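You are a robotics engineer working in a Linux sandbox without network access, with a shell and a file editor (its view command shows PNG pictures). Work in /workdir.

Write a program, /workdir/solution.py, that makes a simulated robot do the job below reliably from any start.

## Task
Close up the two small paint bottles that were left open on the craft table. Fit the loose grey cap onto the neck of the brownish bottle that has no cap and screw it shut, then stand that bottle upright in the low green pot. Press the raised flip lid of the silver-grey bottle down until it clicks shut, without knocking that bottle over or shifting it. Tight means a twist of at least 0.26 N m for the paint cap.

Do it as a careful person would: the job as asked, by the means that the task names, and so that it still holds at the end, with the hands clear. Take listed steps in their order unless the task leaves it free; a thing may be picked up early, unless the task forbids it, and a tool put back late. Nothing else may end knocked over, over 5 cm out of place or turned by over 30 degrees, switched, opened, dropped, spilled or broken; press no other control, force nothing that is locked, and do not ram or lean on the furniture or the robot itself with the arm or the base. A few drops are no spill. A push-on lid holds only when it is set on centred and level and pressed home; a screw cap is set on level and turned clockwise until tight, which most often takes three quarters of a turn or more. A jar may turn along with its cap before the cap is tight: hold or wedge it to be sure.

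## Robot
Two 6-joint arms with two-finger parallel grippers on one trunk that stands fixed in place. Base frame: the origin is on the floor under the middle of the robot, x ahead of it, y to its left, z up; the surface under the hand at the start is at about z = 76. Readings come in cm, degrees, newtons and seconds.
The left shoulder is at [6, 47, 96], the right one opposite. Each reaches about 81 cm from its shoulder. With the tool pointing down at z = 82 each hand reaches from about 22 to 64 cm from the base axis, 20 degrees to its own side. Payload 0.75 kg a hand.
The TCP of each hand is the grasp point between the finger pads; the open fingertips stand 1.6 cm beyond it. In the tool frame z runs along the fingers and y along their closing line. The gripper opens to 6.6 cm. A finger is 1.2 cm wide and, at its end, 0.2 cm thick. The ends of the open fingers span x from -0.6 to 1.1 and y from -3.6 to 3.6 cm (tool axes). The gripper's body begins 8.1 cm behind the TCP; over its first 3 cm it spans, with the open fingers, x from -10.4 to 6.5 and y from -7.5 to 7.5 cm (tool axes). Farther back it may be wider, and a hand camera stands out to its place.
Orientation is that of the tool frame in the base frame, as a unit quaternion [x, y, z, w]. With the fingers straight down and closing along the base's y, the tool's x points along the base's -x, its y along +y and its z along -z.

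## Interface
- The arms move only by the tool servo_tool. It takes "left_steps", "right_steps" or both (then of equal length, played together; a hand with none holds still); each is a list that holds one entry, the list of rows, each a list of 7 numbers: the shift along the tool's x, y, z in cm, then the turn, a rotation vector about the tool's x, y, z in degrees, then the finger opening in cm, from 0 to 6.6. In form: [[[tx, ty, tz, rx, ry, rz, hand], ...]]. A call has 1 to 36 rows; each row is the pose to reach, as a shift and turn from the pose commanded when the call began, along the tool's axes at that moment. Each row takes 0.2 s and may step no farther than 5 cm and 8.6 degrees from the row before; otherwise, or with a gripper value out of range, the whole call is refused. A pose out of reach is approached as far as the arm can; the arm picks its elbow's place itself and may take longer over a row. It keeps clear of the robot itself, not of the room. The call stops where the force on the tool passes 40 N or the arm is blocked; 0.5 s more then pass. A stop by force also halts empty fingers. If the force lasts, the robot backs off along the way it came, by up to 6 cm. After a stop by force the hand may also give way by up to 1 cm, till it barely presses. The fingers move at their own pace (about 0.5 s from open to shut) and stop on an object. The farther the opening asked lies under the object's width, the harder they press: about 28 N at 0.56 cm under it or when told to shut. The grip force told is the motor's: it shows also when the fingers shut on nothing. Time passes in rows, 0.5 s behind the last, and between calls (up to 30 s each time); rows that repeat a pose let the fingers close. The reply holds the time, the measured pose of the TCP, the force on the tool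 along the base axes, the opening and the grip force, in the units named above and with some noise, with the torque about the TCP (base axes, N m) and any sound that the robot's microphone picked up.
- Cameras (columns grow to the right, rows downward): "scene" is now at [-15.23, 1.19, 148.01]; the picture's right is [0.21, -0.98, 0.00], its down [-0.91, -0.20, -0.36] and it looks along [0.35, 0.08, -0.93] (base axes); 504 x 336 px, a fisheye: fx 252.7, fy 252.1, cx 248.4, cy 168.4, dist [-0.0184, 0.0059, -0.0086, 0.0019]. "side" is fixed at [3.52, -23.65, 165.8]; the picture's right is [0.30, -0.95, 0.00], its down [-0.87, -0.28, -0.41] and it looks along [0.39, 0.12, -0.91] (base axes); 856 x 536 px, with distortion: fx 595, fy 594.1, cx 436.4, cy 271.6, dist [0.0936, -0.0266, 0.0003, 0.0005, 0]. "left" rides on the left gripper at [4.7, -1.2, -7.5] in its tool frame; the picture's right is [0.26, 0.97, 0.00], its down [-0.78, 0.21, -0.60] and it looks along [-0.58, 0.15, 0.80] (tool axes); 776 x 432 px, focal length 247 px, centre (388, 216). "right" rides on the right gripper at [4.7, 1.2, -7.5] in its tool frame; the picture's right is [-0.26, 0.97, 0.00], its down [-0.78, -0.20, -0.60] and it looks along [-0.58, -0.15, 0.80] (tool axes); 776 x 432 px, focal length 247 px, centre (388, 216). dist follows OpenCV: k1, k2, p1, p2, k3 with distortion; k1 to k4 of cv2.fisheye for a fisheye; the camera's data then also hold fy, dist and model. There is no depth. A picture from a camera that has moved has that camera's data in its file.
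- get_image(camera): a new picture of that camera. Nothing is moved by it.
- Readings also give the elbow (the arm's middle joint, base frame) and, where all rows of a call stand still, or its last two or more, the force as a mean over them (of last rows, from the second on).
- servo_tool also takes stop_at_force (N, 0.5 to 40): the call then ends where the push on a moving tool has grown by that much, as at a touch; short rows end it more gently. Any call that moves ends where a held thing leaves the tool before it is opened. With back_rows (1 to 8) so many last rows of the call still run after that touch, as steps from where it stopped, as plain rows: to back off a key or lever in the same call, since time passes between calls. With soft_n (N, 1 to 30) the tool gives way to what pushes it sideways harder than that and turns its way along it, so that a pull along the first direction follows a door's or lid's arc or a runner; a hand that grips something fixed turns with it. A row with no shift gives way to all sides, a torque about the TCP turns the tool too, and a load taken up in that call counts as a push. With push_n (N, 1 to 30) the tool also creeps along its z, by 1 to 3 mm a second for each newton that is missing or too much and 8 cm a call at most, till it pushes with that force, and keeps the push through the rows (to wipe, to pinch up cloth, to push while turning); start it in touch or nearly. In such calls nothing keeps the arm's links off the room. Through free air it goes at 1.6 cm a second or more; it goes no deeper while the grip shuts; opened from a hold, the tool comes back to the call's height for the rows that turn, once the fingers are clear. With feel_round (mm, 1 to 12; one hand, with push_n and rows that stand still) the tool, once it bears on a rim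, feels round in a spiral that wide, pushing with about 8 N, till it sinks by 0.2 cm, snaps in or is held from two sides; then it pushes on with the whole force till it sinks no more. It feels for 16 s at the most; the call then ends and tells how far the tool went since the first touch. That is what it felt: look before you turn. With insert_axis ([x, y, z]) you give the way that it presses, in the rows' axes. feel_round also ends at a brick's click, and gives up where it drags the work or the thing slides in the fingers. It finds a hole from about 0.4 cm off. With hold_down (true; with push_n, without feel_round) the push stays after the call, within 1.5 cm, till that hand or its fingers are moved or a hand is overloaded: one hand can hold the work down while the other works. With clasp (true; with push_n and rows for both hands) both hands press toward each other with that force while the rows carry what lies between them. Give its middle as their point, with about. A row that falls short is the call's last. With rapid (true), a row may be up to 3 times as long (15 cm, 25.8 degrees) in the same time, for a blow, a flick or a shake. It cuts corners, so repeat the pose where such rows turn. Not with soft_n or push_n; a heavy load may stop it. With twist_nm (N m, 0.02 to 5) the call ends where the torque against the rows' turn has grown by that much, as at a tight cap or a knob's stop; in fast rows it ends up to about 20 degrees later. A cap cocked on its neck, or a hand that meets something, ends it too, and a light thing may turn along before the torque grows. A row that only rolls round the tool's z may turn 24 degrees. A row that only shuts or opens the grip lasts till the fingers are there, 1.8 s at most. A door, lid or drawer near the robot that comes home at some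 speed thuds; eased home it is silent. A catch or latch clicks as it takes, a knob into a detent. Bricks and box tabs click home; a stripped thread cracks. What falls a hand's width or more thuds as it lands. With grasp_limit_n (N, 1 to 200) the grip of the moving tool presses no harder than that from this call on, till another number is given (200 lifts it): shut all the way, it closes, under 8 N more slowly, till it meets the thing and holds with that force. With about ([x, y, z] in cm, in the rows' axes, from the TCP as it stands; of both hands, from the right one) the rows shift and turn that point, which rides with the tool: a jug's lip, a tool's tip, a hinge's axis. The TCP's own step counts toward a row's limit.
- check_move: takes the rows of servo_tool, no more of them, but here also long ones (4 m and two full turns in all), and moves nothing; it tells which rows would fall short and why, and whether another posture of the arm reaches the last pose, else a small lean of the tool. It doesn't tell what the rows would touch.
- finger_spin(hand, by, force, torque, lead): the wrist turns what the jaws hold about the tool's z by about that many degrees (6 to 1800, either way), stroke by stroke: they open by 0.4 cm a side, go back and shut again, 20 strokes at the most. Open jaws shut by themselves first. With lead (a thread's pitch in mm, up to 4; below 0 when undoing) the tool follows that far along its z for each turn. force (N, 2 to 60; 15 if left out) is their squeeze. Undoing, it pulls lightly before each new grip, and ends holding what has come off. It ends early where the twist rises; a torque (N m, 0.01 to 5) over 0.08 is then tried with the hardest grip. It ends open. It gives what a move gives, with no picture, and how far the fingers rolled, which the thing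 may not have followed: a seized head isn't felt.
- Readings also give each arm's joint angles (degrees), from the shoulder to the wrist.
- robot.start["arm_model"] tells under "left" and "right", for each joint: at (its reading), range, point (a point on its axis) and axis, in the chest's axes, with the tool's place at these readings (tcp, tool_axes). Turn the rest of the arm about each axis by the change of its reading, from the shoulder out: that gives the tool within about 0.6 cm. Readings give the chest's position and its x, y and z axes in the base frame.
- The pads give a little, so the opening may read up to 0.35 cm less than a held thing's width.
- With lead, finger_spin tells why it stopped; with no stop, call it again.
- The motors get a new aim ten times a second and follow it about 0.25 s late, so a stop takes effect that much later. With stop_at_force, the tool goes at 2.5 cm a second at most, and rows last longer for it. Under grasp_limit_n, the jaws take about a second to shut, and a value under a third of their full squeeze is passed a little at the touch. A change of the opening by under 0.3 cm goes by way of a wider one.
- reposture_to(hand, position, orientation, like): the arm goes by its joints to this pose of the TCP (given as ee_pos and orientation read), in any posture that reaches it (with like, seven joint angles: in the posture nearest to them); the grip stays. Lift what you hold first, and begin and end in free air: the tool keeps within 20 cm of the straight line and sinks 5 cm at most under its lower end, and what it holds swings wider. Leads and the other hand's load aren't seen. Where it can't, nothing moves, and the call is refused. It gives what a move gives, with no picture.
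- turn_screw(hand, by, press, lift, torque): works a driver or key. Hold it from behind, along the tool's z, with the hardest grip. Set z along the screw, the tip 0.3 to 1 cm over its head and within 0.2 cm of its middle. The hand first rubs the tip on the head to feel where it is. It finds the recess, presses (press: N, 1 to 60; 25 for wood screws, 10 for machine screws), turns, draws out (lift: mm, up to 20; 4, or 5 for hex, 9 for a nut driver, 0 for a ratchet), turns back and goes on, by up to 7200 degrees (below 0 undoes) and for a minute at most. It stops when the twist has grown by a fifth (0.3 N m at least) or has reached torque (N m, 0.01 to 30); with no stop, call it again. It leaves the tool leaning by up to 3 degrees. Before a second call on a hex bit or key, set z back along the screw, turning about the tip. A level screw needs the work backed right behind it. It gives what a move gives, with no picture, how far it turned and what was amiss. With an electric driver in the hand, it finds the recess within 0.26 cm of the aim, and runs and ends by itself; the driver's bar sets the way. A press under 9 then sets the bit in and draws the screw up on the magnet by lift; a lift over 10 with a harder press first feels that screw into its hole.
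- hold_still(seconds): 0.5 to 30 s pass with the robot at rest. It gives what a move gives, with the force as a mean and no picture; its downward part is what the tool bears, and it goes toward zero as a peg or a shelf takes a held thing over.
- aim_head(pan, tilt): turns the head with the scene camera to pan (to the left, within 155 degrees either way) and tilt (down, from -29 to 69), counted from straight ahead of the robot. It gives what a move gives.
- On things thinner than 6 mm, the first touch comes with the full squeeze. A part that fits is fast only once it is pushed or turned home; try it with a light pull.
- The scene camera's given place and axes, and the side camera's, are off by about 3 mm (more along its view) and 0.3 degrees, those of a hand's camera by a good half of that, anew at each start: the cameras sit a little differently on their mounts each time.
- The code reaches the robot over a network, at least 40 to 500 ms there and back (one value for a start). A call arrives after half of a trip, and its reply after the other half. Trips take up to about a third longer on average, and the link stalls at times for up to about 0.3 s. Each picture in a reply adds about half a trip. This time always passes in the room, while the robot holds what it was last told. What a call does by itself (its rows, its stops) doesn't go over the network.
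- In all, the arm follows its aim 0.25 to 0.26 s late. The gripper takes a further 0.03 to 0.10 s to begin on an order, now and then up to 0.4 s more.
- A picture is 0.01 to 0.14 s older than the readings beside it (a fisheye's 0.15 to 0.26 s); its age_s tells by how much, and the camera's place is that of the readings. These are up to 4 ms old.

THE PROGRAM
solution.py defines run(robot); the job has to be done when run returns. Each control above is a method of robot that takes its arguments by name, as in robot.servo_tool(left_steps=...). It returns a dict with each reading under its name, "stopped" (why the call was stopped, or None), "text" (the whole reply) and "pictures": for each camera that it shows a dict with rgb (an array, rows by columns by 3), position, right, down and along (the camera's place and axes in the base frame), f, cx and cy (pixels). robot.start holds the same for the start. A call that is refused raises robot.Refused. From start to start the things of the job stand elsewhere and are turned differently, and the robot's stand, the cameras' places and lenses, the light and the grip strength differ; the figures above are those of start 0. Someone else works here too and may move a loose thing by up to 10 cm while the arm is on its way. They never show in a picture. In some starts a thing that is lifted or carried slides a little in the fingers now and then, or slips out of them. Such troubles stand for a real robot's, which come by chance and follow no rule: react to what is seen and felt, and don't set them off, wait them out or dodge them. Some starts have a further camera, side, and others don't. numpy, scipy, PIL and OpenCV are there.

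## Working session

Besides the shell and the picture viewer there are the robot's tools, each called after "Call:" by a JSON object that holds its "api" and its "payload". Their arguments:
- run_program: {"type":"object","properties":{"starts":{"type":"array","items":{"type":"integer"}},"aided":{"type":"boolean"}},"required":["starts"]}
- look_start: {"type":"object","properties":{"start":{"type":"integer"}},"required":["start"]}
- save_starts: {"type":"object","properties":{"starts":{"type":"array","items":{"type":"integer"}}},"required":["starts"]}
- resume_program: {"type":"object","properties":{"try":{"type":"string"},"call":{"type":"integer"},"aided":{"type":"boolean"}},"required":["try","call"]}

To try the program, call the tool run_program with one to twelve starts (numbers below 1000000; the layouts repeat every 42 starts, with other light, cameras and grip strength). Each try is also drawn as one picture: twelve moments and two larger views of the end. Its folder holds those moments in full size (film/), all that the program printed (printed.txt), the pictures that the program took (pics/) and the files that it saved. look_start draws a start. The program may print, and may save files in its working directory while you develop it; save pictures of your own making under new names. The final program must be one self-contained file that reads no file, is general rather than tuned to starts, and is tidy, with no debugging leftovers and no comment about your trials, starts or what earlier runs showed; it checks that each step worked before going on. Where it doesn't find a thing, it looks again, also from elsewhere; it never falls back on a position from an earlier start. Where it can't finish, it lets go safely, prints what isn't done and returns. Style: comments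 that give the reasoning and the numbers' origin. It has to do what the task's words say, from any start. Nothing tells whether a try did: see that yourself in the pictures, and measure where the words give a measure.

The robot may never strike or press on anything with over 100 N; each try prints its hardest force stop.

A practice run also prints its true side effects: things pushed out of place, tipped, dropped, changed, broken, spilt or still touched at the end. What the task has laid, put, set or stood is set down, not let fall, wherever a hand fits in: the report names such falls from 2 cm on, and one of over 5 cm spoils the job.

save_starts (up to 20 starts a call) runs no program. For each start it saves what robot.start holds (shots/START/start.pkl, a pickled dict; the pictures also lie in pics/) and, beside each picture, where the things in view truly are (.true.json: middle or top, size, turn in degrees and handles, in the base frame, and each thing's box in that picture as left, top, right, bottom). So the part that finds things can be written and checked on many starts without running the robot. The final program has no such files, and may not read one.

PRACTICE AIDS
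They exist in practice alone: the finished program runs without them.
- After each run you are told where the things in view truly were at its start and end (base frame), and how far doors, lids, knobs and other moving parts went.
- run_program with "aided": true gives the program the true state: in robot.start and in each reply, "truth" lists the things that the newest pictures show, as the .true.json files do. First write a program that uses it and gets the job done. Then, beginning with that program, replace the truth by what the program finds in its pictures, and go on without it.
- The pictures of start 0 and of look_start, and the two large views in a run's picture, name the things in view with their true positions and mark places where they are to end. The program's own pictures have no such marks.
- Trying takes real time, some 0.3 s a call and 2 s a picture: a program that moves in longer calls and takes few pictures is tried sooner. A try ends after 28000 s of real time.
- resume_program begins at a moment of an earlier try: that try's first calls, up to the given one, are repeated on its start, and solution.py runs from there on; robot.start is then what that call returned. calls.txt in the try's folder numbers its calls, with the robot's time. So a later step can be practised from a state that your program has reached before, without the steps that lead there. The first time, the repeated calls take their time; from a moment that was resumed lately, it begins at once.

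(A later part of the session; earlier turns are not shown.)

```bash
cd /workdir && ls runs | tail -20; sed -n '/>> set_cap_on/,$p' runs/015_start5/dbg.txt | cut -c1-260
```

```text
004_start0
004_start1
004_start2
005_start0
006_start0
006_start3
007_start0
008_start0
009_start0
010_start0
011_start0
012_start0
013_start0
013_start1
014_start0
014_start1
015_start2
015_start3
015_start4
015_start5
>> set_cap_on 
  #80 r p [47.22, -22.33, 88.57] q6 30.3 F [5.2, 3.5, -1.6] Tz -0.04 g 2.61 32.2    cap=[[46.9,-22.2,87.5],180.0,0]
  #81 r p [38.97, -11.47, 89.24] q6 69.2 F [-5.1, -6.2, -3.4] Tz 0.04 g 2.61 32.7    cap=[[38.5,-11.3,88.2],157.0,0]
  #82 pic right 
FIT cap 1 [ 38.65 -10.73  87.47] d [-0.01 -0.09 -0.01] lean [0.56 0.94] score 0.86
FIT bottle's neck 1 [35.4  -8.83 76.06] d [-0.14  0.62 -0.26] score 0.72
  #83 r p [35.65, -9.53, 88.21] q6 73.3 F [5.9, 8.2, 0.6] Tz -0.05 g 2.61 32.9    cap=[[35.2,-9.3,87.2],158.0,0]
  #84 r p [35.8, -9.52, 87.89] q6 73.3 F [-2.5, -3.8, -1.2] Tz -0.03 g 2.61 32.6    cap=[[35.3,-9.3,86.9],157.0,0]
  #85 r p [35.79, -9.54, 87.67] q6 73.3 F [-0.6, -2.2, -1.1] Tz -0.02 g 2.61 32.3    cap=[[35.3,-9.4,86.7],157.0,0]
  #86 r p [35.6, -9.84, 86.18] q6 73.0 F [0.1, 2.3, 2.3] Tz -0.03 g 2.61 31.9 {'push_n': 8, 'feel_round': 3} d): it sank and bears again, or is held from two sides; the commanded po {'the right tool went since the first touch': [-0.42, -0.6, -1.02]} brown=[[35
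>> screw_cap  
  #87 r p [35.54, -9.85, 86.15] q6 160.8 F [1.4, 1.3, 1.6] Tz 0.06 g 2.61 32.5 {'twist_nm': 0.2}   brown=[[35.3,-9.5,80.7],167.0,2] cap=[[35.2,-9.6,85.1],70.0,2]
  #88 r p [35.55, -9.86, 86.14] q6 160.9 F [1.5, 1.4, 0.3] Tz -0.02 g 5.51 0.1    brown=[[35.2,-9.5,80.7],167.0,2]
  #89 r p [35.59, -9.82, 86.14] q6 60.4 F [-0.9, -2.3, -1.0] Tz -0.05 g 5.51 0.0    
  #90 r p [35.59, -9.85, 86.13] q6 63.1 F [-0.7, -1.9, -1.3] Tz 0.0 g 5.51 0.0    
  #91 pic right 
FIT cap 1 [35.36 -9.05 84.47] d [0.05 0.04 0.03] score 0.74
  #92 r p [35.55, -9.87, 86.16] q6 63.1 F [-2.0, -0.9, -0.2] Tz -0.02 g 5.51 0.0    
  #93 r p [35.78, -9.68, 86.3] q6 63.4 F [-5.1, -6.2, -2.3] Tz 0.0 g 5.51 0.0    
  #94 r p [35.76, -9.73, 86.3] q6 63.1 F [-5.9, -6.1, -1.0] Tz 0.05 g 5.51 0.0    
  #95 r p [35.78, -9.74, 86.31] q6 63.1 F [1.6, 1.7, 1.7] Tz -0.01 g 2.73 32.8    
  #96 r p [35.7, -9.79, 86.26] q6 160.4 F [0.7, 1.1, 1.7] Tz 0.05 g 2.75 33.0 {'twist_nm': 0.2}   brown=[[35.4,-9.4,80.7],167.0,1] cap=[[35.3,-9.5,85.1],-27.0,1]
  #97 r p [35.73, -9.78, 86.27] q6 160.8 F [-4.0, -5.4, -0.7] Tz -0.02 g 5.45 0.0    
  #98 r p [35.76, -9.68, 86.27] q6 60.2 F [-2.1, -3.3, -0.4] Tz 0.03 g 5.45 0.1    brown=[[35.3,-9.4,80.7],167.0,1]
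  #99 r p [35.78, -9.7, 86.27] q6 62.8 F [-1.4, -2.1, -1.1] Tz -0.01 g 5.45 0.1    
  #100 pic right 
FIT cap 1 [35.39 -8.9  84.45] d [ 0.03  0.14 -0.03] score 0.75
  #101 r p [35.68, -9.74, 86.0] q6 63.1 F [1.4, 2.7, 0.8] Tz -0.07 g 5.45 0.1    
  #102 r p [35.79, -9.61, 86.17] q6 63.3 F [4.5, 6.4, 0.6] Tz -0.01 g 5.45 0.0    
  #103 r p [35.8, -9.62, 86.18] q6 63.4 F [-1.5, -1.6, -0.8] Tz 0.06 g 2.64 33.1    cap=[[35.3,-9.5,85.0],-27.0,1]
  #104 r p [35.67, -9.63, 86.08] q6 161.0 F [-5.4, -4.7, -0.8] Tz 0.09 g 2.64 33.3 {'twist_nm': 0.2}   brown=[[35.4,-9.4,80.7],167.0,1] cap=[[35.3,-9.4,85.0],-125.0,1]
  #105 r p [35.69, -9.62, 86.09] q6 161.4 F [-3.2, -3.1, -3.2] Tz -0.02 g 5.45 0.1    brown=[[35.3,-9.4,80.7],167.0,1]
  #106 r p [35.72, -9.65, 86.11] q6 60.7 F [-0.9, -1.8, -2.5] Tz -0.07 g 5.45 0.1    
  #107 r p [35.71, -9.65, 86.11] q6 62.7 F [3.3, 5.6, 0.4] Tz 0.03 g 5.45 0.1    
  #108 pic right 
FIT cap 1 [35.4  -8.81 84.28] d [ 0.01  0.09 -0.17] score 0.78
  #109 r p [35.79, -9.66, 86.15] q6 63.7 F [-5.7, -9.0, -3.5] Tz 0.05 g 5.45 0.0    
  #110 r p [35.78, -9.45, 86.12] q6 63.3 F [0.3, 0.2, -0.7] Tz 0.02 g 5.45 0.1    cap=[[35.2,-9.4,85.0],-125.0,1]
  #111 r p [35.69, -9.59, 86.07] q6 63.0 F [1.5, 1.0, 0.1] Tz -0.05 g 5.45 0.1    
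  #112 r p [35.7, -9.59, 86.08] q6 63.0 F [1.6, 0.6, -0.1] Tz -0.04 g 2.73 32.6    
  #113 r p [35.67, -9.55, 86.07] q6 126.7 F [2.5, 5.7, 1.5] Tz -0.37 g 2.7 33.2 {'twist_nm': 0.2} d): the torque grew by the amount asked; the commanded pose is now the m  brown=[[35.3,-9.4,80.8],166.0,1] cap=[[35.3,-9.3,84.9],171.0,1]
  #114 r p [35.67, -9.54, 86.07] q6 127.4 F [0.4, -1.4, 0.2] Tz 0.31 g 2.7 33.5    brown=[[35.3,-9.4,80.7],166.0,1]
  #115 r p [35.65, -9.54, 86.05] q6 129.4 F [3.6, 5.9, 1.2] Tz 0.41 g 2.7 32.6    brown=[[35.2,-9.4,80.7],165.0,1] cap=[[35.3,-9.3,84.9],169.0,1]
  #116 r p [35.62, -9.54, 86.05] q6 132.6 F [2.8, 3.2, -0.1] Tz 0.47 g 2.7 33.1    brown=[[35.2,-9.4,80.7],164.0,1] cap=[[35.2,-9.3,84.9],166.0,1]
  #117 r p [35.62, -9.57, 86.04] q6 134.4 F [3.4, 3.8, 0.3] Tz -0.02 g 5.51 0.2    
  #118 pic right 
>> park right
  #119 r p [35.61, -9.57, 86.03] q6 134.3 F [1.5, 3.1, 1.1] Tz -0.02 g 6.61 0.0    
  #120 r p [35.65, -9.51, 92.33] q6 134.4 F [3.8, 6.9, -1.7] Tz 0.0 g 6.61 0.0    
  #121 r p [32.17, -39.27, 98.24] q6 6.7 F [0.3, -0.3, 0.4] Tz 0.04 g 6.61 0.1    
>> park left
  #122 l p [33.44, -10.56, 83.14] q6 -2.8 F [-0.7, 0.8, -1.1] Tz 0.06 g 6.61 0.0    brown=[[35.2,-9.4,80.7],163.0,0] cap=[[35.2,-9.4,84.9],165.0,0]
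  #123 l p [31.13, -6.06, 83.41] q6 -2.9 F [3.0, -4.7, -4.5] Tz -0.04 g 6.61 0.0    
  #124 l p [29.37, -2.57, 87.55] q6 -3.0 F [1.0, -2.3, -6.3] Tz -0.05 g 6.61 0.0    
  #125 l p [30.67, -2.46, 95.22] q6 -3.0 F [1.3, -3.2, -2.3] Tz -0.03 g 6.61 0.1    
  #126 l p [30.38, 24.9, 100.61] q6 -1.5 F [1.5, -1.2, -1.5] Tz -0.01 g 6.61 0.0    
>> stand_in_pot
>> pick capped bottle 
  #127 r p [35.88, -9.67, 91.88] q6 51.2 F [-4.6, -7.9, -4.3] Tz 0.07 g 6.61 0.0    
  #128 pic right 
FIT capped bottle 1 [35.26 -8.81 76.23] d [-0.14  0.01  0.17] score 0.69
  #129 r p [35.77, -9.48, 90.17] q6 51.1 F [7.5, 8.9, 2.3] Tz -0.06 g 6.61 0.1    
  #130 pic right 
FIT capped bottle 1 [35.28 -8.8  76.25] d [0.02 0.01 0.02] score 0.71
  #131 r p [35.48, -9.69, 85.94] q6 50.9 F [-4.7, -6.5, -1.0] Tz -0.01 g 6.61 0.1    
  #132 r p [35.7, -9.48, 85.92] q6 50.9 F [0.6, -0.1, -1.7] Tz 0.01 g 6.61 0.0    
  #133 r p [35.67, -9.47, 85.93] q6 50.9 F [-0.5, -1.8, -0.6] Tz 0.03 g 2.64 33.2    brown=[[35.2,-9.3,80.7],163.0,0] cap=[[35.2,-9.3,84.9],165.0,0]
  #134 r p [35.64, -9.53, 93.62] q6 51.1 F [-0.6, -2.0, -3.7] Tz 0.02 g 2.64 33.4    brown=[[35.1,-9.4,88.4],163.0,1] cap=[[35.1,-9.4,92.6],165.0,1]
  #135 pic right 
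FIT capped bottle 1 [35.07 -8.84 83.89] d [ 0.    0.   -0.05] lean [0.85 0.55] score 0.83
  #136 r p [42.57, -42.3, 94.27] q6 5.9 F [-5.0, 0.4, -2.1] Tz -0.03 g 2.64 33.6    brown=[[42.4,-41.9,88.9],163.0,1] cap=[[42.4,-42.0,93.1],165.0,1]
  #137 pic right 
FIT capped bottle 1 [ 42.7  -41.15  84.46] d [-0.02  0.03 -0.05] lean [ 0.65 -1.38] score 0.72
FIT green pot 1 [ 43.02 -41.82  76.46] d [ 0.12 -0.12  0.08] score 0.52
  #138 r p [42.92, -42.72, 94.16] q6 6.3 F [-5.2, 0.0, -3.3] Tz 0.01 g 2.64 33.4    brown=[[42.7,-42.5,88.8],163.0,0] cap=[[42.7,-42.5,93.0],165.0,0]
>> put_down 
  #139 r p [43.23, -42.77, 87.52] q6 6.4 F [3.6, -0.3, -0.5] Tz 0.0 g 2.64 33.2    brown=[[43.0,-42.7,82.2],163.0,0] cap=[[43.1,-42.6,86.4],165.0,0]
  #140 r p [42.83, -42.59, 87.49] q6 6.1 F [-1.6, -1.9, -3.1] Tz 0.03 g 2.64 33.1    brown=[[42.6,-42.4,82.1],163.0,0] cap=[[42.6,-42.4,86.3],165.0,0]
  #141 pic right 
FIT capped bottle 1 [ 42.86 -41.77  77.79] d [-0.11 -0.    0.13] lean [0.91 0.22] score 0.77
  #142 r p [42.99, -42.51, 87.04] q6 6.0 F [-2.7, 0.6, -0.4] Tz 0.03 g 2.64 32.6    brown=[[42.8,-42.4,81.7],163.0,0] cap=[[42.8,-42.4,85.9],165.0,0]
  #143 r p [43.05, -42.64, 86.45] q6 5.6 F [1.7, 0.5, 3.1] Tz -0.02 g 2.64 32.6    brown=[[42.9,-42.5,81.1],164.0,0] cap=[[42.9,-42.5,85.3],166.0,0]
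  #144 r p [43.06, -42.67, 86.45] q6 5.6 F [0.3, -0.4, 0.2] Tz -0.05 g 6.61 0.2    brown=[[42.7,-41.1,81.1],159.0,0] cap=[[42.7,-41.1,85.3],162.0,0]
  #145 r p [42.97, -42.9, 92.43] q6 5.7 F [-0.5, 0.2, -2.0] Tz 0.02 g 6.61 0.0    
  #146 pic right 
>> park right
  #147 r p [32.03, -39.03, 98.29] q6 8.7 F [-2.3, 0.5, -2.4] Tz 0.02 g 6.61 0.2    
>> shut_lid
>> hold silver bottle
  #148 l p [40.4, 10.07, 95.18] q6 -1.8 F [-5.8, 8.1, -3.5] Tz 0.01 g 6.61 0.1    
  #149 pic left 
FIT silver bottle 1 [46.8   4.88 76.18] d [-0.12  0.24  0.04] score 0.61
  #150 l p [39.62, 9.26, 87.57] q6 -2.5 F [0.4, -1.6, 2.5] Tz 0.13 g 6.61 0.1    
  #151 pic left 
FIT silver bottle 1 [46.84  4.59 75.88] d [ 0.04 -0.28 -0.3 ] score 0.49
  #152 l p [42.62, 5.84, 83.01] q6 -2.4 F [-4.5, 4.2, 1.6] Tz 0.14 g 6.61 0.2    
  #153 pic left 
FIT silver bottle 1 [46.79  4.72 75.96] d [-0.05  0.13  0.08] score 0.56
  #154 l p [45.26, 3.3, 82.82] q6 -2.7 F [-3.0, 4.8, 1.4] Tz -0.09 g 6.61 0.1    
  #155 l p [45.15, 3.06, 82.58] q6 -2.5 F [0.4, 1.0, -2.0] Tz -0.04 g 6.61 0.0    
  #156 l p [45.14, 3.2, 82.52] q6 -2.5 F [0.8, -1.7, -2.0] Tz 0.03 g 6.61 0.0    
  #157 l p [45.18, 3.23, 82.47] q6 -2.7 F [1.5, 1.4, -5.5] Tz -0.1 g 6.61 0.1    
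  #158 l p [45.1, 3.1, 82.82] q6 -2.6 F [-1.4, 0.9, -0.5] Tz 0.11 g 6.61 0.0    
  #159 l p [45.11, 3.08, 82.85] q6 -2.6 F [-0.8, 0.7, 0.6] Tz 0.05 g 3.28 32.9    lid=[[48.2,3.7,87.2],70.0]
  #160 r p [40.96, -2.28, 90.8] q6 0.7 F [-4.6, -8.6, -3.3] Tz 0.01 g 6.61 0.1    lid=[[48.2,3.7,87.3],70.0] silver=[[47.1,4.0,80.7],-180.0,0]
  #161 pic right 
FIT silver bottle 1 [47.23  5.01 76.05] d [0.45 0.29 0.1 ] score 0.47
LID 342 68 0.55
  #162 r p [40.94, -2.21, 90.85] q6 -0.3 F [-0.4, -3.3, -0.6] Tz 0.0 g 0.0 25.4    
  #163 r p [50.33, 3.21, 92.28] q6 -6.0 F [1.3, 0.6, -0.1] Tz 0.03 g 0.0 24.7    silver=[[47.1,4.0,80.8],-180.0,0]
  #164 r p [50.28, 3.08, 92.05] q6 -6.3 F [2.7, 3.3, -2.6] Tz 0.04 g 0.0 25.2    
  #165 r p [50.06, 3.14, 92.24] q6 -5.9 F [-2.7, -4.6, -4.6] Tz 0.02 g 0.0 25.2    
  #166 r p [50.08, 3.29, 92.52] q6 -6.0 F [14.8, 18.0, 0.8] Tz 0.0 g 0.0 25.3    
  #167 r p [50.05, 3.24, 89.39] q6 -6.0 F [-2.8, -3.4, -0.8] Tz -0.02 g 0.0 25.5    
  #168 r p [49.99, 3.2, 88.41] q6 -6.8 F [3.4, 4.3, -0.1] Tz 0.0 g 0.0 24.9    
  #169 r p [46.99, 4.17, 88.29] q6 -2.0 F [2.5, 2.7, -3.8] Tz 0.03 g 0.0 25.1    lid=[[47.2,4.0,86.5],14.4]
  #170 r p [46.7, 4.3, 88.57] q6 -1.7 F [0.3, 0.8, -2.7] Tz -0.02 g 0.0 25.2    
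  #171 r p [46.22, 4.5, 88.07] q6 -0.6 F [6.9, 9.5, -3.2] Tz -0.01 g 0.0 25.8   {'heard': 'click'} lid=[[47.0,4.1,86.1],-0.0]
  #172 r p [46.11, 4.38, 90.93] q6 -0.6 F [-1.9, -2.2, -3.9] Tz -0.01 g 0.0 25.6    
  #173 r p [42.49, -0.92, 93.58] q6 -1.6 F [-0.9, -2.5, -3.9] Tz 0.04 g 0.0 25.6    lid=[[47.0,4.1,86.2],-0.0]
  #174 r p [42.52, -0.91, 93.63] q6 -1.6 F [-2.0, -3.0, -4.0] Tz -0.03 g 6.61 0.0    
  #175 pic right 
FIT silver bottle 1 [47.07  4.91 76.18] d [-0.17 -0.1   0.12] score 0.46
LID2 1 [[ 0.6   0.61  0.48  0.36  0.21  0.06 -0.01 -0.03  0.02  0.14  0.18  0.12  0.14  0.14  0.06 -0.   -0.04 -0.05 -0.04 -0.04]]
>> park right
  #176 r p [31.83, -39.03, 98.3] q6 7.3 F [-1.0, 2.6, 0.0] Tz -0.02 g 6.61 0.0    silver=[[47.1,4.0,80.8],180.0,0]
>> park left
  #177 l p [45.15, 3.12, 82.91] q6 -2.6 F [-1.1, -0.4, -3.8] Tz 0.05 g 6.58 0.0    lid=[[47.1,4.1,86.0],-0.0] silver=[[47.1,4.0,80.7],180.0,0]
  #178 l p [41.73, 6.64, 83.47] q6 -2.5 F [2.7, -3.3, -9.9] Tz 0.12 g 6.58 0.1    
  #179 l p [39.14, 9.69, 87.57] q6 -2.3 F [0.5, -1.2, -1.1] Tz 0.13 g 6.58 0.0    
  #180 l p [40.13, 10.14, 95.15] q6 -2.4 F [5.4, -6.1, 0.6] Tz 0.01 g 6.58 0.1    
  #181 l p [30.46, 25.17, 100.88] q6 -1.1 F [0.1, -2.8, -0.5] Tz -0.02 g 6.58 0.0    
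cpu 94.84
```

```bash
cd /workdir && ls runs/015_start5 runs/015_start5/pics | head -80; for s in 2 3 4; do echo == $s; sed -n '/>> screw_cap/,/>> park right/p' runs/015_start$s/dbg.txt | grep -E "twist|brown|cap=" | cut -c1-260; sed -n '/>> stand_in_pot/,/>> shut_lid/p' runs/015_start$s/dbg.txt | tail -9 | cut -c1-220; done
```

```text
runs/015_start5:
calls.txt
dbg.txt
film
film.png
log.pkl
pics
printed.txt
solution.py

runs/015_start5/pics:
000_left.json
000_left.png
000_right.json
000_right.png
000_scene.json
000_scene.png
000_side.json
000_side.png
004_right.json
004_right.png
006_right.json
006_right.png
009_right.json
009_right.png
011_right.json
011_right.png
014_right.json
014_right.png
016_right.json
016_right.png
019_right.json
019_right.png
021_right.json
021_right.png
024_right.json
024_right.png
026_right.json
026_right.png
029_right.json
029_right.png
031_right.json
031_right.png
034_right.json
034_right.png
038_left.json
038_left.png
040_left.json
040_left.png
043_left.json
043_left.png
045_left.json
045_left.png
048_left.json
048_left.png
050_left.json
050_left.png
053_left.json
053_left.png
058_right.json
058_right.png
060_right.json
060_right.png
073_right.json
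073_right.png
081_right.json
081_right.png
084_left.json
084_left.png
087_left.json
087_left.png
089_left.json
089_left.png
094_right.json
094_right.png
096_right.json
096_right.png
102_right.json
102_right.png
113_right.json
== 2
  #85 r p [34.9, -9.29, 86.31] q6 164.3 F [-4.5, -6.9, -2.0] Tz 0.02 g 2.6 33.6 {'twist_nm': 0.2}   brown=[[34.8,-8.8,80.8],159.0,1] cap=[[34.8,-8.8,85.2],69.0,0]
  #86 r p [34.9, -9.27, 86.29] q6 164.3 F [2.2, 3.1, 0.1] Tz 0.02 g 5.5 0.0    cap=[[34.8,-8.8,85.2],69.0,1]
  #87 r p [34.82, -9.27, 86.28] q6 63.7 F [0.2, 1.4, 0.6] Tz -0.04 g 5.5 0.0    brown=[[34.9,-8.8,80.7],159.0,1] cap=[[34.8,-8.8,85.2],70.0,1]
  #88 r p [34.82, -9.28, 86.27] q6 66.3 F [3.1, 3.0, 0.7] Tz 0.04 g 5.5 0.1    brown=[[34.9,-8.7,80.7],159.0,1] cap=[[34.8,-8.8,85.1],70.0,1]
  #90 r p [34.78, -9.49, 86.28] q6 65.9 F [-4.4, -5.1, -1.5] Tz -0.05 g 5.5 0.1    cap=[[34.8,-8.7,85.1],70.0,1]
  #92 r p [34.82, -9.6, 86.29] q6 65.7 F [-5.3, -7.6, -2.0] Tz 0.02 g 5.5 0.0    brown=[[34.9,-8.7,80.7],159.0,0] cap=[[34.9,-8.7,85.1],70.0,0]
  #94 r p [34.88, -9.42, 86.36] q6 65.7 F [1.9, -0.7, 0.8] Tz 0.01 g 2.75 33.0    brown=[[34.8,-8.7,80.7],159.0,1] cap=[[34.8,-8.8,85.1],70.0,1]
  #95 r p [34.9, -9.39, 86.35] q6 163.9 F [1.3, 1.1, 1.1] Tz 0.0 g 2.75 33.4 {'twist_nm': 0.2}   brown=[[34.9,-8.7,80.8],159.0,1] cap=[[34.8,-8.7,85.1],-28.0,1]
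  #98 r p [34.92, -9.37, 86.36] q6 65.8 F [0.9, 1.3, -0.2] Tz 0.08 g 5.55 0.1    brown=[[34.9,-8.7,80.7],159.0,1]
  #101 r p [34.94, -9.32, 86.25] q6 65.8 F [-0.6, -0.1, -2.6] Tz -0.01 g 5.55 0.1    cap=[[34.9,-8.7,85.0],-28.0,1]
  #102 r p [34.94, -9.32, 86.26] q6 65.8 F [-0.6, -2.0, 0.6] Tz -0.07 g 2.65 33.2    cap=[[34.8,-8.7,85.1],-28.0,1]
  #103 r p [34.95, -9.31, 86.24] q6 163.7 F [3.3, 3.5, -0.9] Tz 0.04 g 2.65 33.0 {'twist_nm': 0.2}   brown=[[34.9,-8.7,80.8],159.0,1] cap=[[34.9,-8.7,85.0],-126.0,1]
  #106 r p [34.91, -9.3, 86.3] q6 66.0 F [-0.2, 0.3, -2.3] Tz 0.01 g 5.45 0.1    cap=[[34.9,-8.6,85.0],-126.0,1]
  #109 r p [34.96, -9.26, 86.2] q6 66.0 F [-1.1, -0.8, -0.4] Tz -0.01 g 2.7 32.4    brown=[[35.0,-8.7,80.7],159.0,1]
  #110 r p [34.98, -9.25, 86.21] q6 128.9 F [1.1, 1.4, 0.3] Tz -0.15 g 2.7 33.6 {'twist_nm': 0.2} d): the torque grew by the amount asked; the commanded pose is now the m  brown=[[34.9,-8.7,80.8],160.0,1] cap=[[34.9,-8.6,85.0],171.0,1]
  #111 r p [34.98, -9.26, 86.21] q6 129.8 F [-1.8, -2.8, -1.1] Tz 0.36 g 2.7 33.1    cap=[[34.9,-8.6,85.0],170.0,1]
  #112 r p [34.98, -9.24, 86.22] q6 133.0 F [3.7, 4.8, 1.1] Tz 0.34 g 2.7 32.9    brown=[[34.9,-8.7,80.8],158.0,1] cap=[[34.9,-8.6,85.0],167.0,1]
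  #113 r p [34.95, -9.22, 86.22] q6 135.8 F [-0.8, -1.4, -0.2] Tz 0.34 g 2.7 33.0    brown=[[34.9,-8.7,80.8],157.0,1] cap=[[34.9,-8.6,85.0],165.0,1]
  #114 r p [34.9, -9.2, 86.2] q6 138.5 F [-2.0, -2.7, -0.4] Tz 0.44 g 2.7 32.7    brown=[[34.8,-8.7,80.8],155.0,1] cap=[[34.9,-8.6,85.0],162.0,2]
  #115 r p [34.89, -9.23, 86.21] q6 140.3 F [-2.3, -0.9, -1.6] Tz 0.0 g 5.5 0.2    cap=[[34.9,-8.6,85.0],162.0,1]
FIT capped bottle 1 [ 41.77 -39.55  77.99] d [-0.1   0.01  0.12] lean [ 0.95 -0.59] score 0.75
  #140 r p [41.41, -39.85, 87.36] q6 12.1 F [3.1, -0.6, -0.9] Tz -0.01 g 2.65 32.7    brown=[[41.5,-39.8,81.9],155.0,0] cap=[[41.4,-39.8,86.1],162.0,0]
  #141 r p [41.4, -39.8, 86.76] q6 12.2 F [3.9, 0.3, -2.9] Tz 0.0 g 2.65 32.2    brown=[[41.4,-39.7,81.3],155.0,0] cap=[[41.4,-39.7,85.5],162.0,0]
  #142 r p [41.4, -39.8, 86.76] q6 12.2 F [4.8, -0.1, -1.5] Tz -0.02 g 6.55 0.1    brown=[[41.4,-39.7,81.1],155.0,0] cap=[[41.4,-39.7,85.3],162.0,0]
  #143 r p [41.27, -39.77, 92.91] q6 12.2 F [-3.5, -0.5, -3.7] Tz -0.04 g 6.55 0.1    
  #144 pic right 
>> park right
  #145 r p [31.56, -37.86, 98.09] q6 10.6 F [6.1, 0.7, 4.3] Tz 0.04 g 6.55 0.0    
>> shut_lid
== 3
  #91 r p [35.67, -8.46, 86.5] q6 166.7 F [-2.8, -2.4, -1.2] Tz 0.1 g 2.64 33.1 {'twist_nm': 0.2}   brown=[[35.5,-8.5,80.8],-145.0,1] cap=[[35.6,-8.4,85.2],70.0,1]
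  #92 r p [35.72, -8.5, 86.5] q6 167.2 F [-5.5, -8.0, -1.0] Tz 0.0 g 5.54 0.1    brown=[[35.5,-8.4,80.7],-145.0,1]
  #93 r p [35.7, -8.45, 86.51] q6 66.7 F [1.3, 2.0, 0.1] Tz 0.0 g 5.54 0.1    cap=[[35.6,-8.4,85.1],70.0,1]
  #96 r p [35.65, -8.46, 85.99] q6 69.0 F [0.3, 1.4, 1.3] Tz -0.02 g 5.51 0.1    cap=[[35.6,-8.3,85.1],70.0,1]
  #98 r p [35.63, -8.42, 86.18] q6 68.6 F [-3.7, -5.3, -0.1] Tz -0.03 g 2.75 33.1    cap=[[35.5,-8.4,85.1],70.0,1]
  #99 r p [35.66, -8.55, 86.12] q6 166.6 F [2.0, 1.3, 0.0] Tz 0.04 g 2.73 32.4 {'twist_nm': 0.2}   brown=[[35.5,-8.5,80.8],-145.0,1] cap=[[35.6,-8.4,85.1],-28.0,1]
  #100 r p [35.71, -8.59, 86.13] q6 167.0 F [0.9, 0.8, -1.2] Tz 0.07 g 5.54 0.1    cap=[[35.5,-8.5,85.1],-28.0,1]
  #101 r p [35.69, -8.51, 86.14] q6 65.7 F [5.4, 7.3, -0.1] Tz 0.01 g 5.54 0.1    brown=[[35.4,-8.5,80.8],-145.0,1] cap=[[35.4,-8.5,85.1],-28.0,1]
  #102 r p [35.65, -8.51, 86.09] q6 68.3 F [6.5, 9.1, -0.2] Tz 0.03 g 5.54 0.2    cap=[[35.5,-8.5,85.1],-28.0,1]
  #104 r p [35.5, -8.51, 86.02] q6 69.3 F [2.3, 3.1, -2.9] Tz 0.04 g 5.54 0.0    brown=[[35.5,-8.5,80.7],-145.0,1] cap=[[35.5,-8.4,85.1],-28.0,1]
  #105 r p [35.37, -8.6, 86.1] q6 68.8 F [0.5, 1.1, -3.8] Tz 0.01 g 5.54 0.0    cap=[[35.6,-8.4,85.1],-28.0,1]
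  #108 r p [35.47, -8.48, 86.36] q6 68.6 F [3.2, 2.4, -3.1] Tz 0.0 g 5.54 0.1    brown=[[35.5,-8.4,80.7],-145.0,1] cap=[[35.6,-8.4,85.0],-28.0,1]
  #109 r p [35.51, -8.51, 86.37] q6 68.7 F [7.4, 10.5, 0.5] Tz 0.01 g 2.67 33.3    brown=[[35.5,-8.5,80.7],-145.0,1]
  #110 r p [35.62, -8.55, 86.38] q6 166.7 F [-7.6, -10.2, 0.0] Tz 0.08 g 2.67 32.8 {'twist_nm': 0.2}   brown=[[35.4,-8.5,80.8],-145.0,1] cap=[[35.5,-8.5,85.1],-126.0,1]
  #112 r p [35.57, -8.45, 86.46] q6 65.9 F [-0.1, 0.2, -2.0] Tz 0.01 g 5.45 0.1    brown=[[35.5,-8.5,80.8],-145.0,1] cap=[[35.5,-8.5,85.0],-126.0,1]
  #117 r p [35.79, -8.46, 86.29] q6 68.9 F [4.9, 6.8, 1.2] Tz -0.02 g 5.45 0.2    brown=[[35.5,-8.5,80.7],-145.0,1]
  #118 r p [35.62, -8.68, 86.15] q6 68.7 F [1.8, 3.0, -0.3] Tz 0.01 g 5.45 0.1    cap=[[35.6,-8.5,85.0],-126.0,1]
  #119 r p [35.61, -8.66, 86.15] q6 68.8 F [4.8, 6.1, 0.0] Tz 0.0 g 2.73 32.9    brown=[[35.4,-8.5,80.7],-145.0,1] cap=[[35.5,-8.5,85.0],-126.0,1]
  #120 r p [35.55, -8.68, 86.11] q6 129.8 F [1.1, 0.4, -0.7] Tz -0.17 g 2.7 32.6 {'twist_nm': 0.2} d): the torque grew by the amount asked; the commanded pose is now the m  brown=[[35.4,-8.5,80.8],-145.0,1] cap=[[35.5,-8.5,85.0],173.0,1]
  #121 r p [35.59, -8.63, 86.1] q6 130.8 F [-0.6, -3.6, 0.0] Tz 0.22 g 2.7 32.9    brown=[[35.5,-8.4,80.8],-145.0,1] cap=[[35.5,-8.5,84.9],172.0,1]
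  #122 r p [35.52, -8.62, 86.1] q6 133.0 F [0.5, 0.8, 1.3] Tz 0.37 g 2.7 33.2    brown=[[35.4,-8.4,80.8],-147.0,1] cap=[[35.5,-8.5,85.0],170.0,1]
  #123 r p [35.47, -8.6, 86.11] q6 135.9 F [-3.8, -2.9, -0.2] Tz 0.41 g 2.7 33.3    brown=[[35.4,-8.4,80.8],-148.0,1] cap=[[35.4,-8.4,85.0],167.0,1]
  #124 r p [35.44, -8.52, 86.12] q6 139.0 F [-4.1, -4.4, 0.0] Tz 0.4 g 2.7 33.0    brown=[[35.3,-8.4,80.8],-151.0,1] cap=[[35.4,-8.4,85.0],164.0,1]
  #125 r p [35.48, -8.44, 86.17] q6 142.2 F [0.1, 1.9, -0.3] Tz 0.41 g 2.7 32.6    brown=[[35.4,-8.3,80.8],-152.0,1] cap=[[35.4,-8.3,85.0],161.0,1]
  #126 r p [35.44, -8.43, 86.18] q6 145.7 F [-8.1, -9.3, 0.4] Tz 0.25 g 2.7 32.6    brown=[[35.3,-8.3,80.8],-153.0,1] cap=[[35.4,-8.3,85.0],158.0,1]
  #127 r p [35.4, -8.39, 86.18] q6 148.6 F [0.5, 2.4, 0.6] Tz 0.3 g 2.7 33.0    brown=[[35.3,-8.2,80.8],-156.0,1] cap=[[35.4,-8.3,85.0],155.0,1]
  #128 r p [35.37, -8.34, 86.17] q6 151.2 F [3.5, 8.7, 1.8] Tz 0.36 g 2.7 32.9    brown=[[35.2,-8.2,80.8],-158.0,1] cap=[[35.3,-8.2,85.0],152.0,1]
  #129 r p [35.31, -8.3, 86.15] q6 154.5 F [3.7, 8.0, 1.1] Tz 0.37 g 2.7 32.8    brown=[[35.2,-8.1,80.8],-162.0,1] cap=[[35.3,-8.1,85.0],149.0,1]
  #130 r p [35.3, -8.29, 86.12] q6 157.4 F [1.9, 6.1, 0.0] Tz 0.43 g 2.7 32.8    brown=[[35.2,-8.1,80.8],-164.0,1] cap=[[35.3,-8.1,85.0],146.0,1]
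  #131 r p [35.59, -8.53, 86.11] q6 158.6 F [2.4, 4.1, -0.9] Tz 0.08 g 5.51 0.1    cap=[[35.3,-8.1,85.0],147.0,1]
FIT capped bottle 1 [ 39.62 -38.62  77.94] d [-0.08 -0.03 -0.01] lean [ 0.92 -0.92] score 0.7
  #156 r p [39.84, -38.96, 87.19] q6 17.1 F [0.3, 0.8, -2.3] Tz -0.02 g 2.64 33.1    brown=[[39.8,-38.9,81.8],-164.0,1] cap=[[39.8,-38.9,86.0],147.0,1]
  #157 r p [39.91, -39.0, 86.74] q6 16.9 F [-6.4, 0.2, -3.1] Tz 0.0 g 2.64 32.9    brown=[[39.8,-38.9,81.3],-164.0,1] cap=[[39.8,-39.0,85.5],147.0,1]
  #158 r p [39.97, -39.03, 86.73] q6 16.8 F [4.0, 1.2, 0.1] Tz -0.01 g 6.61 0.0    brown=[[39.9,-38.9,81.1],-164.0,0] cap=[[39.9,-38.9,85.3],147.0,0]
  #159 r p [39.95, -39.04, 92.73] q6 16.8 F [3.9, 0.7, 0.2] Tz -0.01 g 6.61 0.0    
  #160 pic right 
>> park right
  #161 r p [31.98, -37.87, 97.91] q6 14.6 F [6.9, 4.1, 4.6] Tz -0.01 g 6.61 0.2    
>> shut_lid
== 4
  #89 r p [35.42, -8.03, 86.38] q6 161.8 F [3.9, 5.7, 3.8] Tz 0.1 g 2.64 26.7 {'twist_nm': 0.2}   brown=[[35.8,-8.6,80.7],21.0,2] cap=[[35.8,-8.7,85.1],70.0,2]
  #90 r p [35.45, -8.04, 86.38] q6 162.2 F [-2.2, -2.8, -1.2] Tz -0.01 g 5.54 0.1    brown=[[35.8,-8.6,80.7],21.0,1] cap=[[35.8,-8.7,85.1],70.0,1]
  #91 r p [35.46, -8.04, 86.33] q6 61.1 F [0.3, -0.3, -1.6] Tz 0.01 g 5.54 0.0    brown=[[35.7,-8.6,80.7],21.0,1]
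  #96 r p [35.49, -7.84, 86.29] q6 64.7 F [3.1, 3.9, -1.0] Tz 0.02 g 5.54 0.0    cap=[[35.7,-8.7,85.1],70.0,1]
  #97 r p [35.46, -7.92, 86.27] q6 64.8 F [1.9, 0.5, -1.6] Tz -0.04 g 5.54 0.1    brown=[[35.7,-8.6,80.7],20.0,1]
  #100 r p [35.44, -7.88, 86.32] q6 162.0 F [1.9, 1.5, 0.1] Tz 0.1 g 2.76 26.5 {'twist_nm': 0.2}   brown=[[35.7,-8.6,80.8],20.0,0] cap=[[35.7,-8.7,85.1],-28.0,0]
  #103 r p [35.48, -7.82, 86.41] q6 64.3 F [-3.4, -3.1, -2.8] Tz 0.06 g 5.46 0.0    brown=[[35.6,-8.6,80.7],20.0,0]
  #105 r p [35.29, -7.88, 86.26] q6 65.3 F [8.2, 10.2, -1.2] Tz -0.04 g 5.46 0.1    cap=[[35.6,-8.7,85.1],-28.0,0]
  #107 r p [35.28, -7.91, 86.49] q6 65.0 F [-2.1, -2.4, -0.8] Tz 0.03 g 5.46 0.0    cap=[[35.6,-8.7,85.0],-28.0,0]
  #110 r p [35.21, -7.83, 86.59] q6 64.7 F [-1.7, -1.5, 1.5] Tz 0.02 g 2.68 27.0    brown=[[35.6,-8.6,80.7],20.0,1] cap=[[35.6,-8.7,85.0],-28.0,1]
  #111 r p [35.24, -7.8, 86.57] q6 162.6 F [-1.5, -1.2, 0.7] Tz 0.04 g 2.68 27.1 {'twist_nm': 0.2}   brown=[[35.5,-8.7,80.8],20.0,1] cap=[[35.5,-8.7,85.0],-126.0,1]
  #112 r p [35.33, -7.7, 86.6] q6 162.5 F [-5.7, -5.1, -0.9] Tz 0.05 g 5.48 0.1    brown=[[35.5,-8.7,80.8],20.0,0] cap=[[35.5,-8.7,85.0],-125.0,0]
  #113 r p [35.35, -7.69, 86.59] q6 62.1 F [0.4, -0.1, -0.1] Tz 0.03 g 5.48 0.0    brown=[[35.5,-8.7,80.7],20.0,0]
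  #117 r p [35.24, -7.89, 86.09] q6 64.7 F [-5.8, -7.5, -1.4] Tz -0.07 g 5.48 0.0    cap=[[35.5,-8.7,84.9],-125.0,0]
  #121 r p [35.22, -7.81, 86.21] q6 65.1 F [9.9, 14.8, 1.4] Tz -0.06 g 2.72 27.4    cap=[[35.5,-8.6,84.9],-126.0,0]
  #122 r p [35.19, -7.8, 86.18] q6 128.9 F [2.5, 3.6, 0.6] Tz -0.25 g 2.72 26.6 {'twist_nm': 0.2} d): the torque grew by the amount asked; the commanded pose is now the m  brown=[[35.5,-8.7,80.7],19.0,1] cap=[[35.5,-8.6,84.9],170.0,1]
  #123 r p [35.17, -7.77, 86.19] q6 129.9 F [-2.9, -5.1, -0.8] Tz 0.3 g 2.72 26.7    brown=[[35.4,-8.6,80.7],19.0,0]
  #124 r p [35.1, -7.76, 86.18] q6 132.3 F [1.1, 2.4, 0.5] Tz 0.38 g 2.72 26.9    brown=[[35.4,-8.6,80.7],16.0,1] cap=[[35.4,-8.6,84.9],167.0,1]
  #125 r p [35.02, -7.67, 86.18] q6 136.8 F [1.0, 4.4, 0.2] Tz 0.06 g 2.72 26.8    brown=[[35.3,-8.5,80.7],12.0,1] cap=[[35.3,-8.5,84.9],163.0,1]
  #126 r p [34.99, -7.63, 86.18] q6 139.6 F [-1.7, -0.4, -0.1] Tz 0.1 g 2.72 26.4    brown=[[35.3,-8.4,80.7],9.0,1] cap=[[35.3,-8.5,84.9],160.0,1]
  #127 r p [34.94, -7.6, 86.2] q6 142.2 F [1.5, 3.9, 0.5] Tz 0.18 g 2.72 26.5    brown=[[35.2,-8.4,80.7],7.0,1] cap=[[35.3,-8.4,84.9],157.0,1]
  #128 r p [34.9, -7.53, 86.2] q6 145.7 F [0.4, 5.2, -0.3] Tz 0.07 g 2.72 26.7    brown=[[35.1,-8.3,80.7],3.0,1] cap=[[35.2,-8.4,84.9],154.0,1]
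  #129 r p [34.88, -7.51, 86.2] q6 147.7 F [-1.4, 1.0, 0.1] Tz 0.28 g 2.72 27.2    brown=[[35.1,-8.3,80.7],1.0,1] cap=[[35.2,-8.4,84.9],152.0,1]
  #130 r p [34.86, -7.49, 86.19] q6 150.5 F [2.0, 4.5, 1.5] Tz 0.33 g 2.72 26.6    brown=[[35.1,-8.3,80.7],0.0,2] cap=[[35.2,-8.3,84.9],149.0,2]
  #131 r p [34.86, -7.49, 86.2] q6 153.4 F [-2.7, -1.7, 0.7] Tz 0.39 g 2.72 26.5    brown=[[35.1,-8.2,80.8],0.0,2] cap=[[35.1,-8.3,84.9],146.0,2]
  #132 r p [34.82, -7.47, 86.21] q6 156.9 F [-3.1, -0.9, -0.1] Tz 0.28 g 2.72 27.1    brown=[[35.1,-8.2,80.8],-2.0,2] cap=[[35.1,-8.3,85.0],143.0,2]
  #133 r p [34.84, -7.48, 86.21] q6 159.3 F [1.3, 3.0, -0.2] Tz 0.45 g 2.72 27.1    brown=[[35.1,-8.2,80.8],-4.0,2] cap=[[35.1,-8.3,85.0],141.0,2]
  #134 r p [35.14, -7.78, 86.2] q6 160.9 F [-4.6, -5.3, -2.2] Tz 0.04 g 5.52 0.0    brown=[[35.1,-8.2,80.7],-4.0,2] cap=[[35.2,-8.3,84.9],141.0,2]
FIT capped bottle 1 [ 38.24 -41.12  77.74] d [-0.06  0.05  0.08] lean [1.78 0.54] score 0.7
  #158 r p [39.69, -40.66, 87.21] q6 9.9 F [4.4, 0.1, 0.0] Tz -0.03 g 2.68 26.5    brown=[[39.6,-40.9,81.7],-4.0,0] cap=[[39.6,-40.8,85.9],141.0,0]
  #159 r p [39.71, -40.7, 86.56] q6 10.0 F [8.4, 1.4, 3.9] Tz 0.01 g 2.68 27.4    brown=[[39.5,-40.9,81.1],-4.0,1] cap=[[39.6,-40.9,85.3],141.0,0]
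  #160 r p [39.73, -40.64, 86.55] q6 9.9 F [6.4, 0.8, 1.3] Tz 0.03 g 6.6 0.1    brown=[[39.5,-40.9,81.1],-4.0,0] cap=[[39.5,-40.9,85.3],141.0,0]
  #161 r p [39.6, -40.74, 92.83] q6 9.8 F [6.1, 1.6, -2.1] Tz 0.02 g 6.6 0.0    
  #162 pic right 
>> park right
  #163 r p [32.91, -37.88, 98.49] q6 9.9 F [3.0, -0.2, 0.1] Tz -0.02 g 6.6 0.0    
>> shut_lid
```

Call:
{"api": "run_program", "payload": {"starts": [6,7,8,9,10,11,12,13], "aided": true}}

```text
start 6: the simulator could not run this start; take another

start 7: the simulator could not run this start; take another

start 8: the simulator could not run this start; take another

start 9: the simulator could not run this start; take another

start 10: the simulator could not run this start; take another

start 11: the simulator could not run this start; take another

start 12: the simulator could not run this start; take another

start 13: the simulator could not run this start; take another
```

```bash
cd /workdir; ls runs | tail -12; df -h /workdir /tmp | cat; free -m; du -sh runs shots 2>/dev/null; ps aux --sort=-%mem | head -5 | cut -c1-200
```

```text
015_start2
015_start3
015_start4
015_start5
016_start10
016_start11
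016_start12
016_start13
016_start6
016_start7
016_start8
016_start9
Filesystem      Size  Used Avail Use% Mounted on
/dev/vda        252G  2.6G   79G   4% /
/dev/vda        252G  2.6G   79G   4% /
               total        used        free      shared  buff/cache   available
Mem:            3984         304        3746          13         114        3679
Swap:              0           0           0
940M	runs
227M	shots
USER       PID %CPU %MEM    VSZ   RSS TTY      STAT START   TIME COMMAND
root         1  0.4  0.3  68916 14228 ?        S<Ll Dec22   0:36 /process_api --firecracker-init --addr 0.0.0.0:2024 --max-ws-buffer-size 32768 --block-local-connections --log-vsock-port 5002 --contro
agent     7797  0.0  0.1   7112  4240 ?        R    00:24   0:00 ps aux --sort=-%mem
agent     7799  0.0  0.0   7696  3440 ?        S    00:24   0:00 cut -c1-200
```

Call:
{"api": "run_program", "payload": {"starts": [14], "aided": true}}

```text
start 14: the program ran to its end; ended at 276 s after 133 calls; force stops 0; side effects: none; picture: runs/017_start14/film.png
truly, at the start (base frame, cm): stone taupe paint bottle middle [44.1, -4.5, 80.7], turned -83.0 degrees; water pot top [44.5, -44.0, 76.4], turned 39.0 degrees; silver bottle flip lid middle [48.2, 3.6, 87.2], turned to 70.0 degrees (shut 0.0, open 150.0); paint cap middle [47.0, 4.0, 84.9], turned 180.0 degrees; silver paint bottle middle [47.0, 4.0, 80.7], turned 180.0 degrees; stone taupe bottle flip lid middle [47.0, -22.0, 78.0], turned to -0.0 degrees (shut 0.0, open 150.0); paint cap middle [47.0, -22.0, 76.8], turned 180.0 degrees; flat paintbrush middle [57.8, -14.7, 77.2], turned 0.0 degrees; clay heart middle [64.4, -6.6, 77.4], turned 180.0 degrees; water pot middle [44.5, -44.0, 79.2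], turned 39.0 degrees; grape middle [69.1, 19.1, 78.5], turned 180.0 degrees; tea biscuit middle [67.5, 23.8, 79.2], turned 177.0 degrees; tea biscuit middle [68.2, 22.2, 79.0], turned 177.0 degrees; grape middle [70.4, 18.3, 79.9], turned 180.0 degrees; grape middle [71.7, 16.6, 80.7], turned 180.0 degrees; grape middle [72.5, 19.2, 82.2], turned 180.0 degrees
truly, at the end (base frame, cm): stone taupe paint bottle middle [35.6, -9.1, 80.7], turned -76.0 degrees; water pot top [44.5, -44.0, 76.4], turned 39.0 degrees; silver bottle flip lid middle [48.2, 3.6, 87.2], turned to 70.0 degrees (shut 0.0, open 150.0); stone taupe bottle flip lid middle [35.6, -9.1, 86.0], turned to -0.0 degrees (shut 0.0, open 150.0); paint cap middle [35.6, -9.1, 84.9], turned 174.0 degrees; paint cap middle [47.0, 4.0, 84.9], turned 180.0 degrees; silver paint bottle middle [47.0, 4.0, 80.7], turned 180.0 degrees; flat paintbrush middle [57.8, -14.7, 77.2], turned 0.0 degrees; clay heart middle [64.4, -6.6, 77.4], turned 180.0 degrees; clay flower middle [69.9, -16.9, 78.9], turned 180.0 degrees; water pot middle [44.5, -44.0, 79.2], turned 39.0 degrees; tea biscuit middle [67.5, 23.8, 79.2], turned 177.0 degrees; raw sienna paint bottle middle [76.5, -7.8, 78.9], turned -4.0 degrees; tea biscuit middle [68.2, 22.2, 79.0], turned 177.0 degrees; paint cap middle [76.9, -3.6, 78.9], turned -4.0 degrees; raw sienna bottle flip lid middle [77.0, -2.5, 78.9], turned to 0.0 degrees (shut 0.0, open 150.0)
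truly, parts that move: silver bottle flip lid turns from 0 (shut) to 150 (open) degrees: 70 at the start, 70 to 70 on the way, 70 at the end; stone taupe bottle flip lid turns from 0 (shut) to 150 (open) degrees: -0 at the start, -0 to 0.8 on the way, -0 at the end; ivory bottle flip lid turns from 0 (shut) to 150 (open) degrees: -0 at the start, -0 to -0 on the way, -0 at the end; raw sienna bottle flip lid turns from 0 (shut) to 150 (open) degrees: 0 at the start, 0 to 0 on the way, 0 at the end; snow white bottle flip lid turns from 0 (shut) to 150 (open) degrees: -0 at the start, -0 to -0 on the way, -0 at the end
^^^^^^
  File "solution.py", line 159, in follow
    raise Trouble(stopped)
<run_path>.Trouble: stopped in row 9 (right hand): the held thing left the tool; the commanded pose is now the measured one
```

```bash
cd /workdir && ls -la runs/016_start6 runs/016_start13; ls runs/016_start6/pics | wc -l; tail -3 runs/016_start*/calls.txt | cut -c1-150; sed -n '/>> stand_in_pot/,$p' runs/017_start14/dbg.txt | cut -c1-300 | head -30
```

```text
runs/016_start13:
total 68
drwxr-xr-x  4 agent agent  4096 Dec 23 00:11 .
drwxr-xr-x 32 agent agent  4096 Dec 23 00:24 ..
drwxr-xr-x  2 agent agent  4096 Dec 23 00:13 .link
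-rw-r--r--  1 agent agent  2856 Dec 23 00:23 dbg.txt
drwxr-xr-x  2 agent agent  4096 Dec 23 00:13 pics
-rw-r--r--  1 agent agent     0 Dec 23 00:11 printed.txt
-rw-r--r--  1 agent agent 45748 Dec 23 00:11 solution.py

runs/016_start6:
total 68
drwxr-xr-x  4 agent agent  4096 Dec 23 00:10 .
drwxr-xr-x 32 agent agent  4096 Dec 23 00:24 ..
drwxr-xr-x  2 agent agent  4096 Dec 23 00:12 .link
-rw-r--r--  1 agent agent  2865 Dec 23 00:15 dbg.txt
drwxr-xr-x  2 agent agent  4096 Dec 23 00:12 pics
-rw-r--r--  1 agent agent     0 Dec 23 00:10 printed.txt
-rw-r--r--  1 agent agent 45748 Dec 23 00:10 solution.py
48
>> stand_in_pot
>> pick capped bottle 
  #127 r p [35.95, -8.71, 91.92] q6 50.9 F [4.2, 5.4, 2.4] Tz 0.0 g 6.6 0.0    
  #128 pic right 
FIT capped bottle 1 [35.3  -8.99 76.32] d [-0.09  0.1   0.12] score 0.71
  #129 r p [35.24, -8.73, 89.77] q6 51.0 F [1.1, 1.8, -1.0] Tz -0.03 g 6.6 0.1    
  #130 pic right 
FIT capped bottle 1 [35.29 -8.97 76.34] d [-0.01  0.02  0.02] score 0.72
  #131 r p [35.41, -8.68, 86.16] q6 51.0 F [1.9, 2.3, -1.5] Tz 0.02 g 6.6 0.1    
  #132 r p [35.4, -8.7, 86.14] q6 51.0 F [7.4, 10.6, 1.2] Tz -0.06 g 2.66 32.7    brown=[[35.5,-9.1,80.7],-82.0,1] cap=[[35.5,-9.2,84.9],168.0,1]
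  #133 r p [35.54, -8.56, 94.1] q6 50.8 F [3.4, 3.3, 1.7] Tz -0.03 g 0.0 22.1  ): the held thing left the tool; the commanded pose is now the measured   brown=[[35.6,-9.1,80.7],-76.0,0] cap=[[35.6,-9.1,84.9],174.0,0]
!! stand_in_pot stopped in row 9 (right hand): the held thing left the tool; the commanded pose is now the measured one
Traceback (most recent call last):
  File "solution.py", line 939, in run
    try: _run(_Spy(robot))
         ~~~~^^^^^^^^^^^^^
  File "solution.py", line 863, in run
    job.stand_in_pot()
    ~~~~~~~~~~~~~~~~^^
  File "solution.py", line 931, in g
    try: return f(s, *a, **k)
                ~^^^^^^^^^^^^
  File "solution.py", line 814, in stand_in_pot
    self.bring(self.at[CAPPED] + lift, axes)
    ~~~~~~~~~~^^^^^^^^^^^^^^^^^^^^^^^^^^^^^^
  File "solution.py", line 722, in bring
    self.right.move(foot - axes @ self.seat[0], axes, pace, within)
    ~~~~~~~~~~~~~~~^^^^^^^^^^^^^^^^^^^^^^^^^^^^^^^^^^^^^^^^^^^^^^^^
  File "solution.py", line 179, in move
    self.follow(self.line(place, axes, pace))tail: cannot open 'runs/016_start*/calls.txt' for reading: No such file or directory
```

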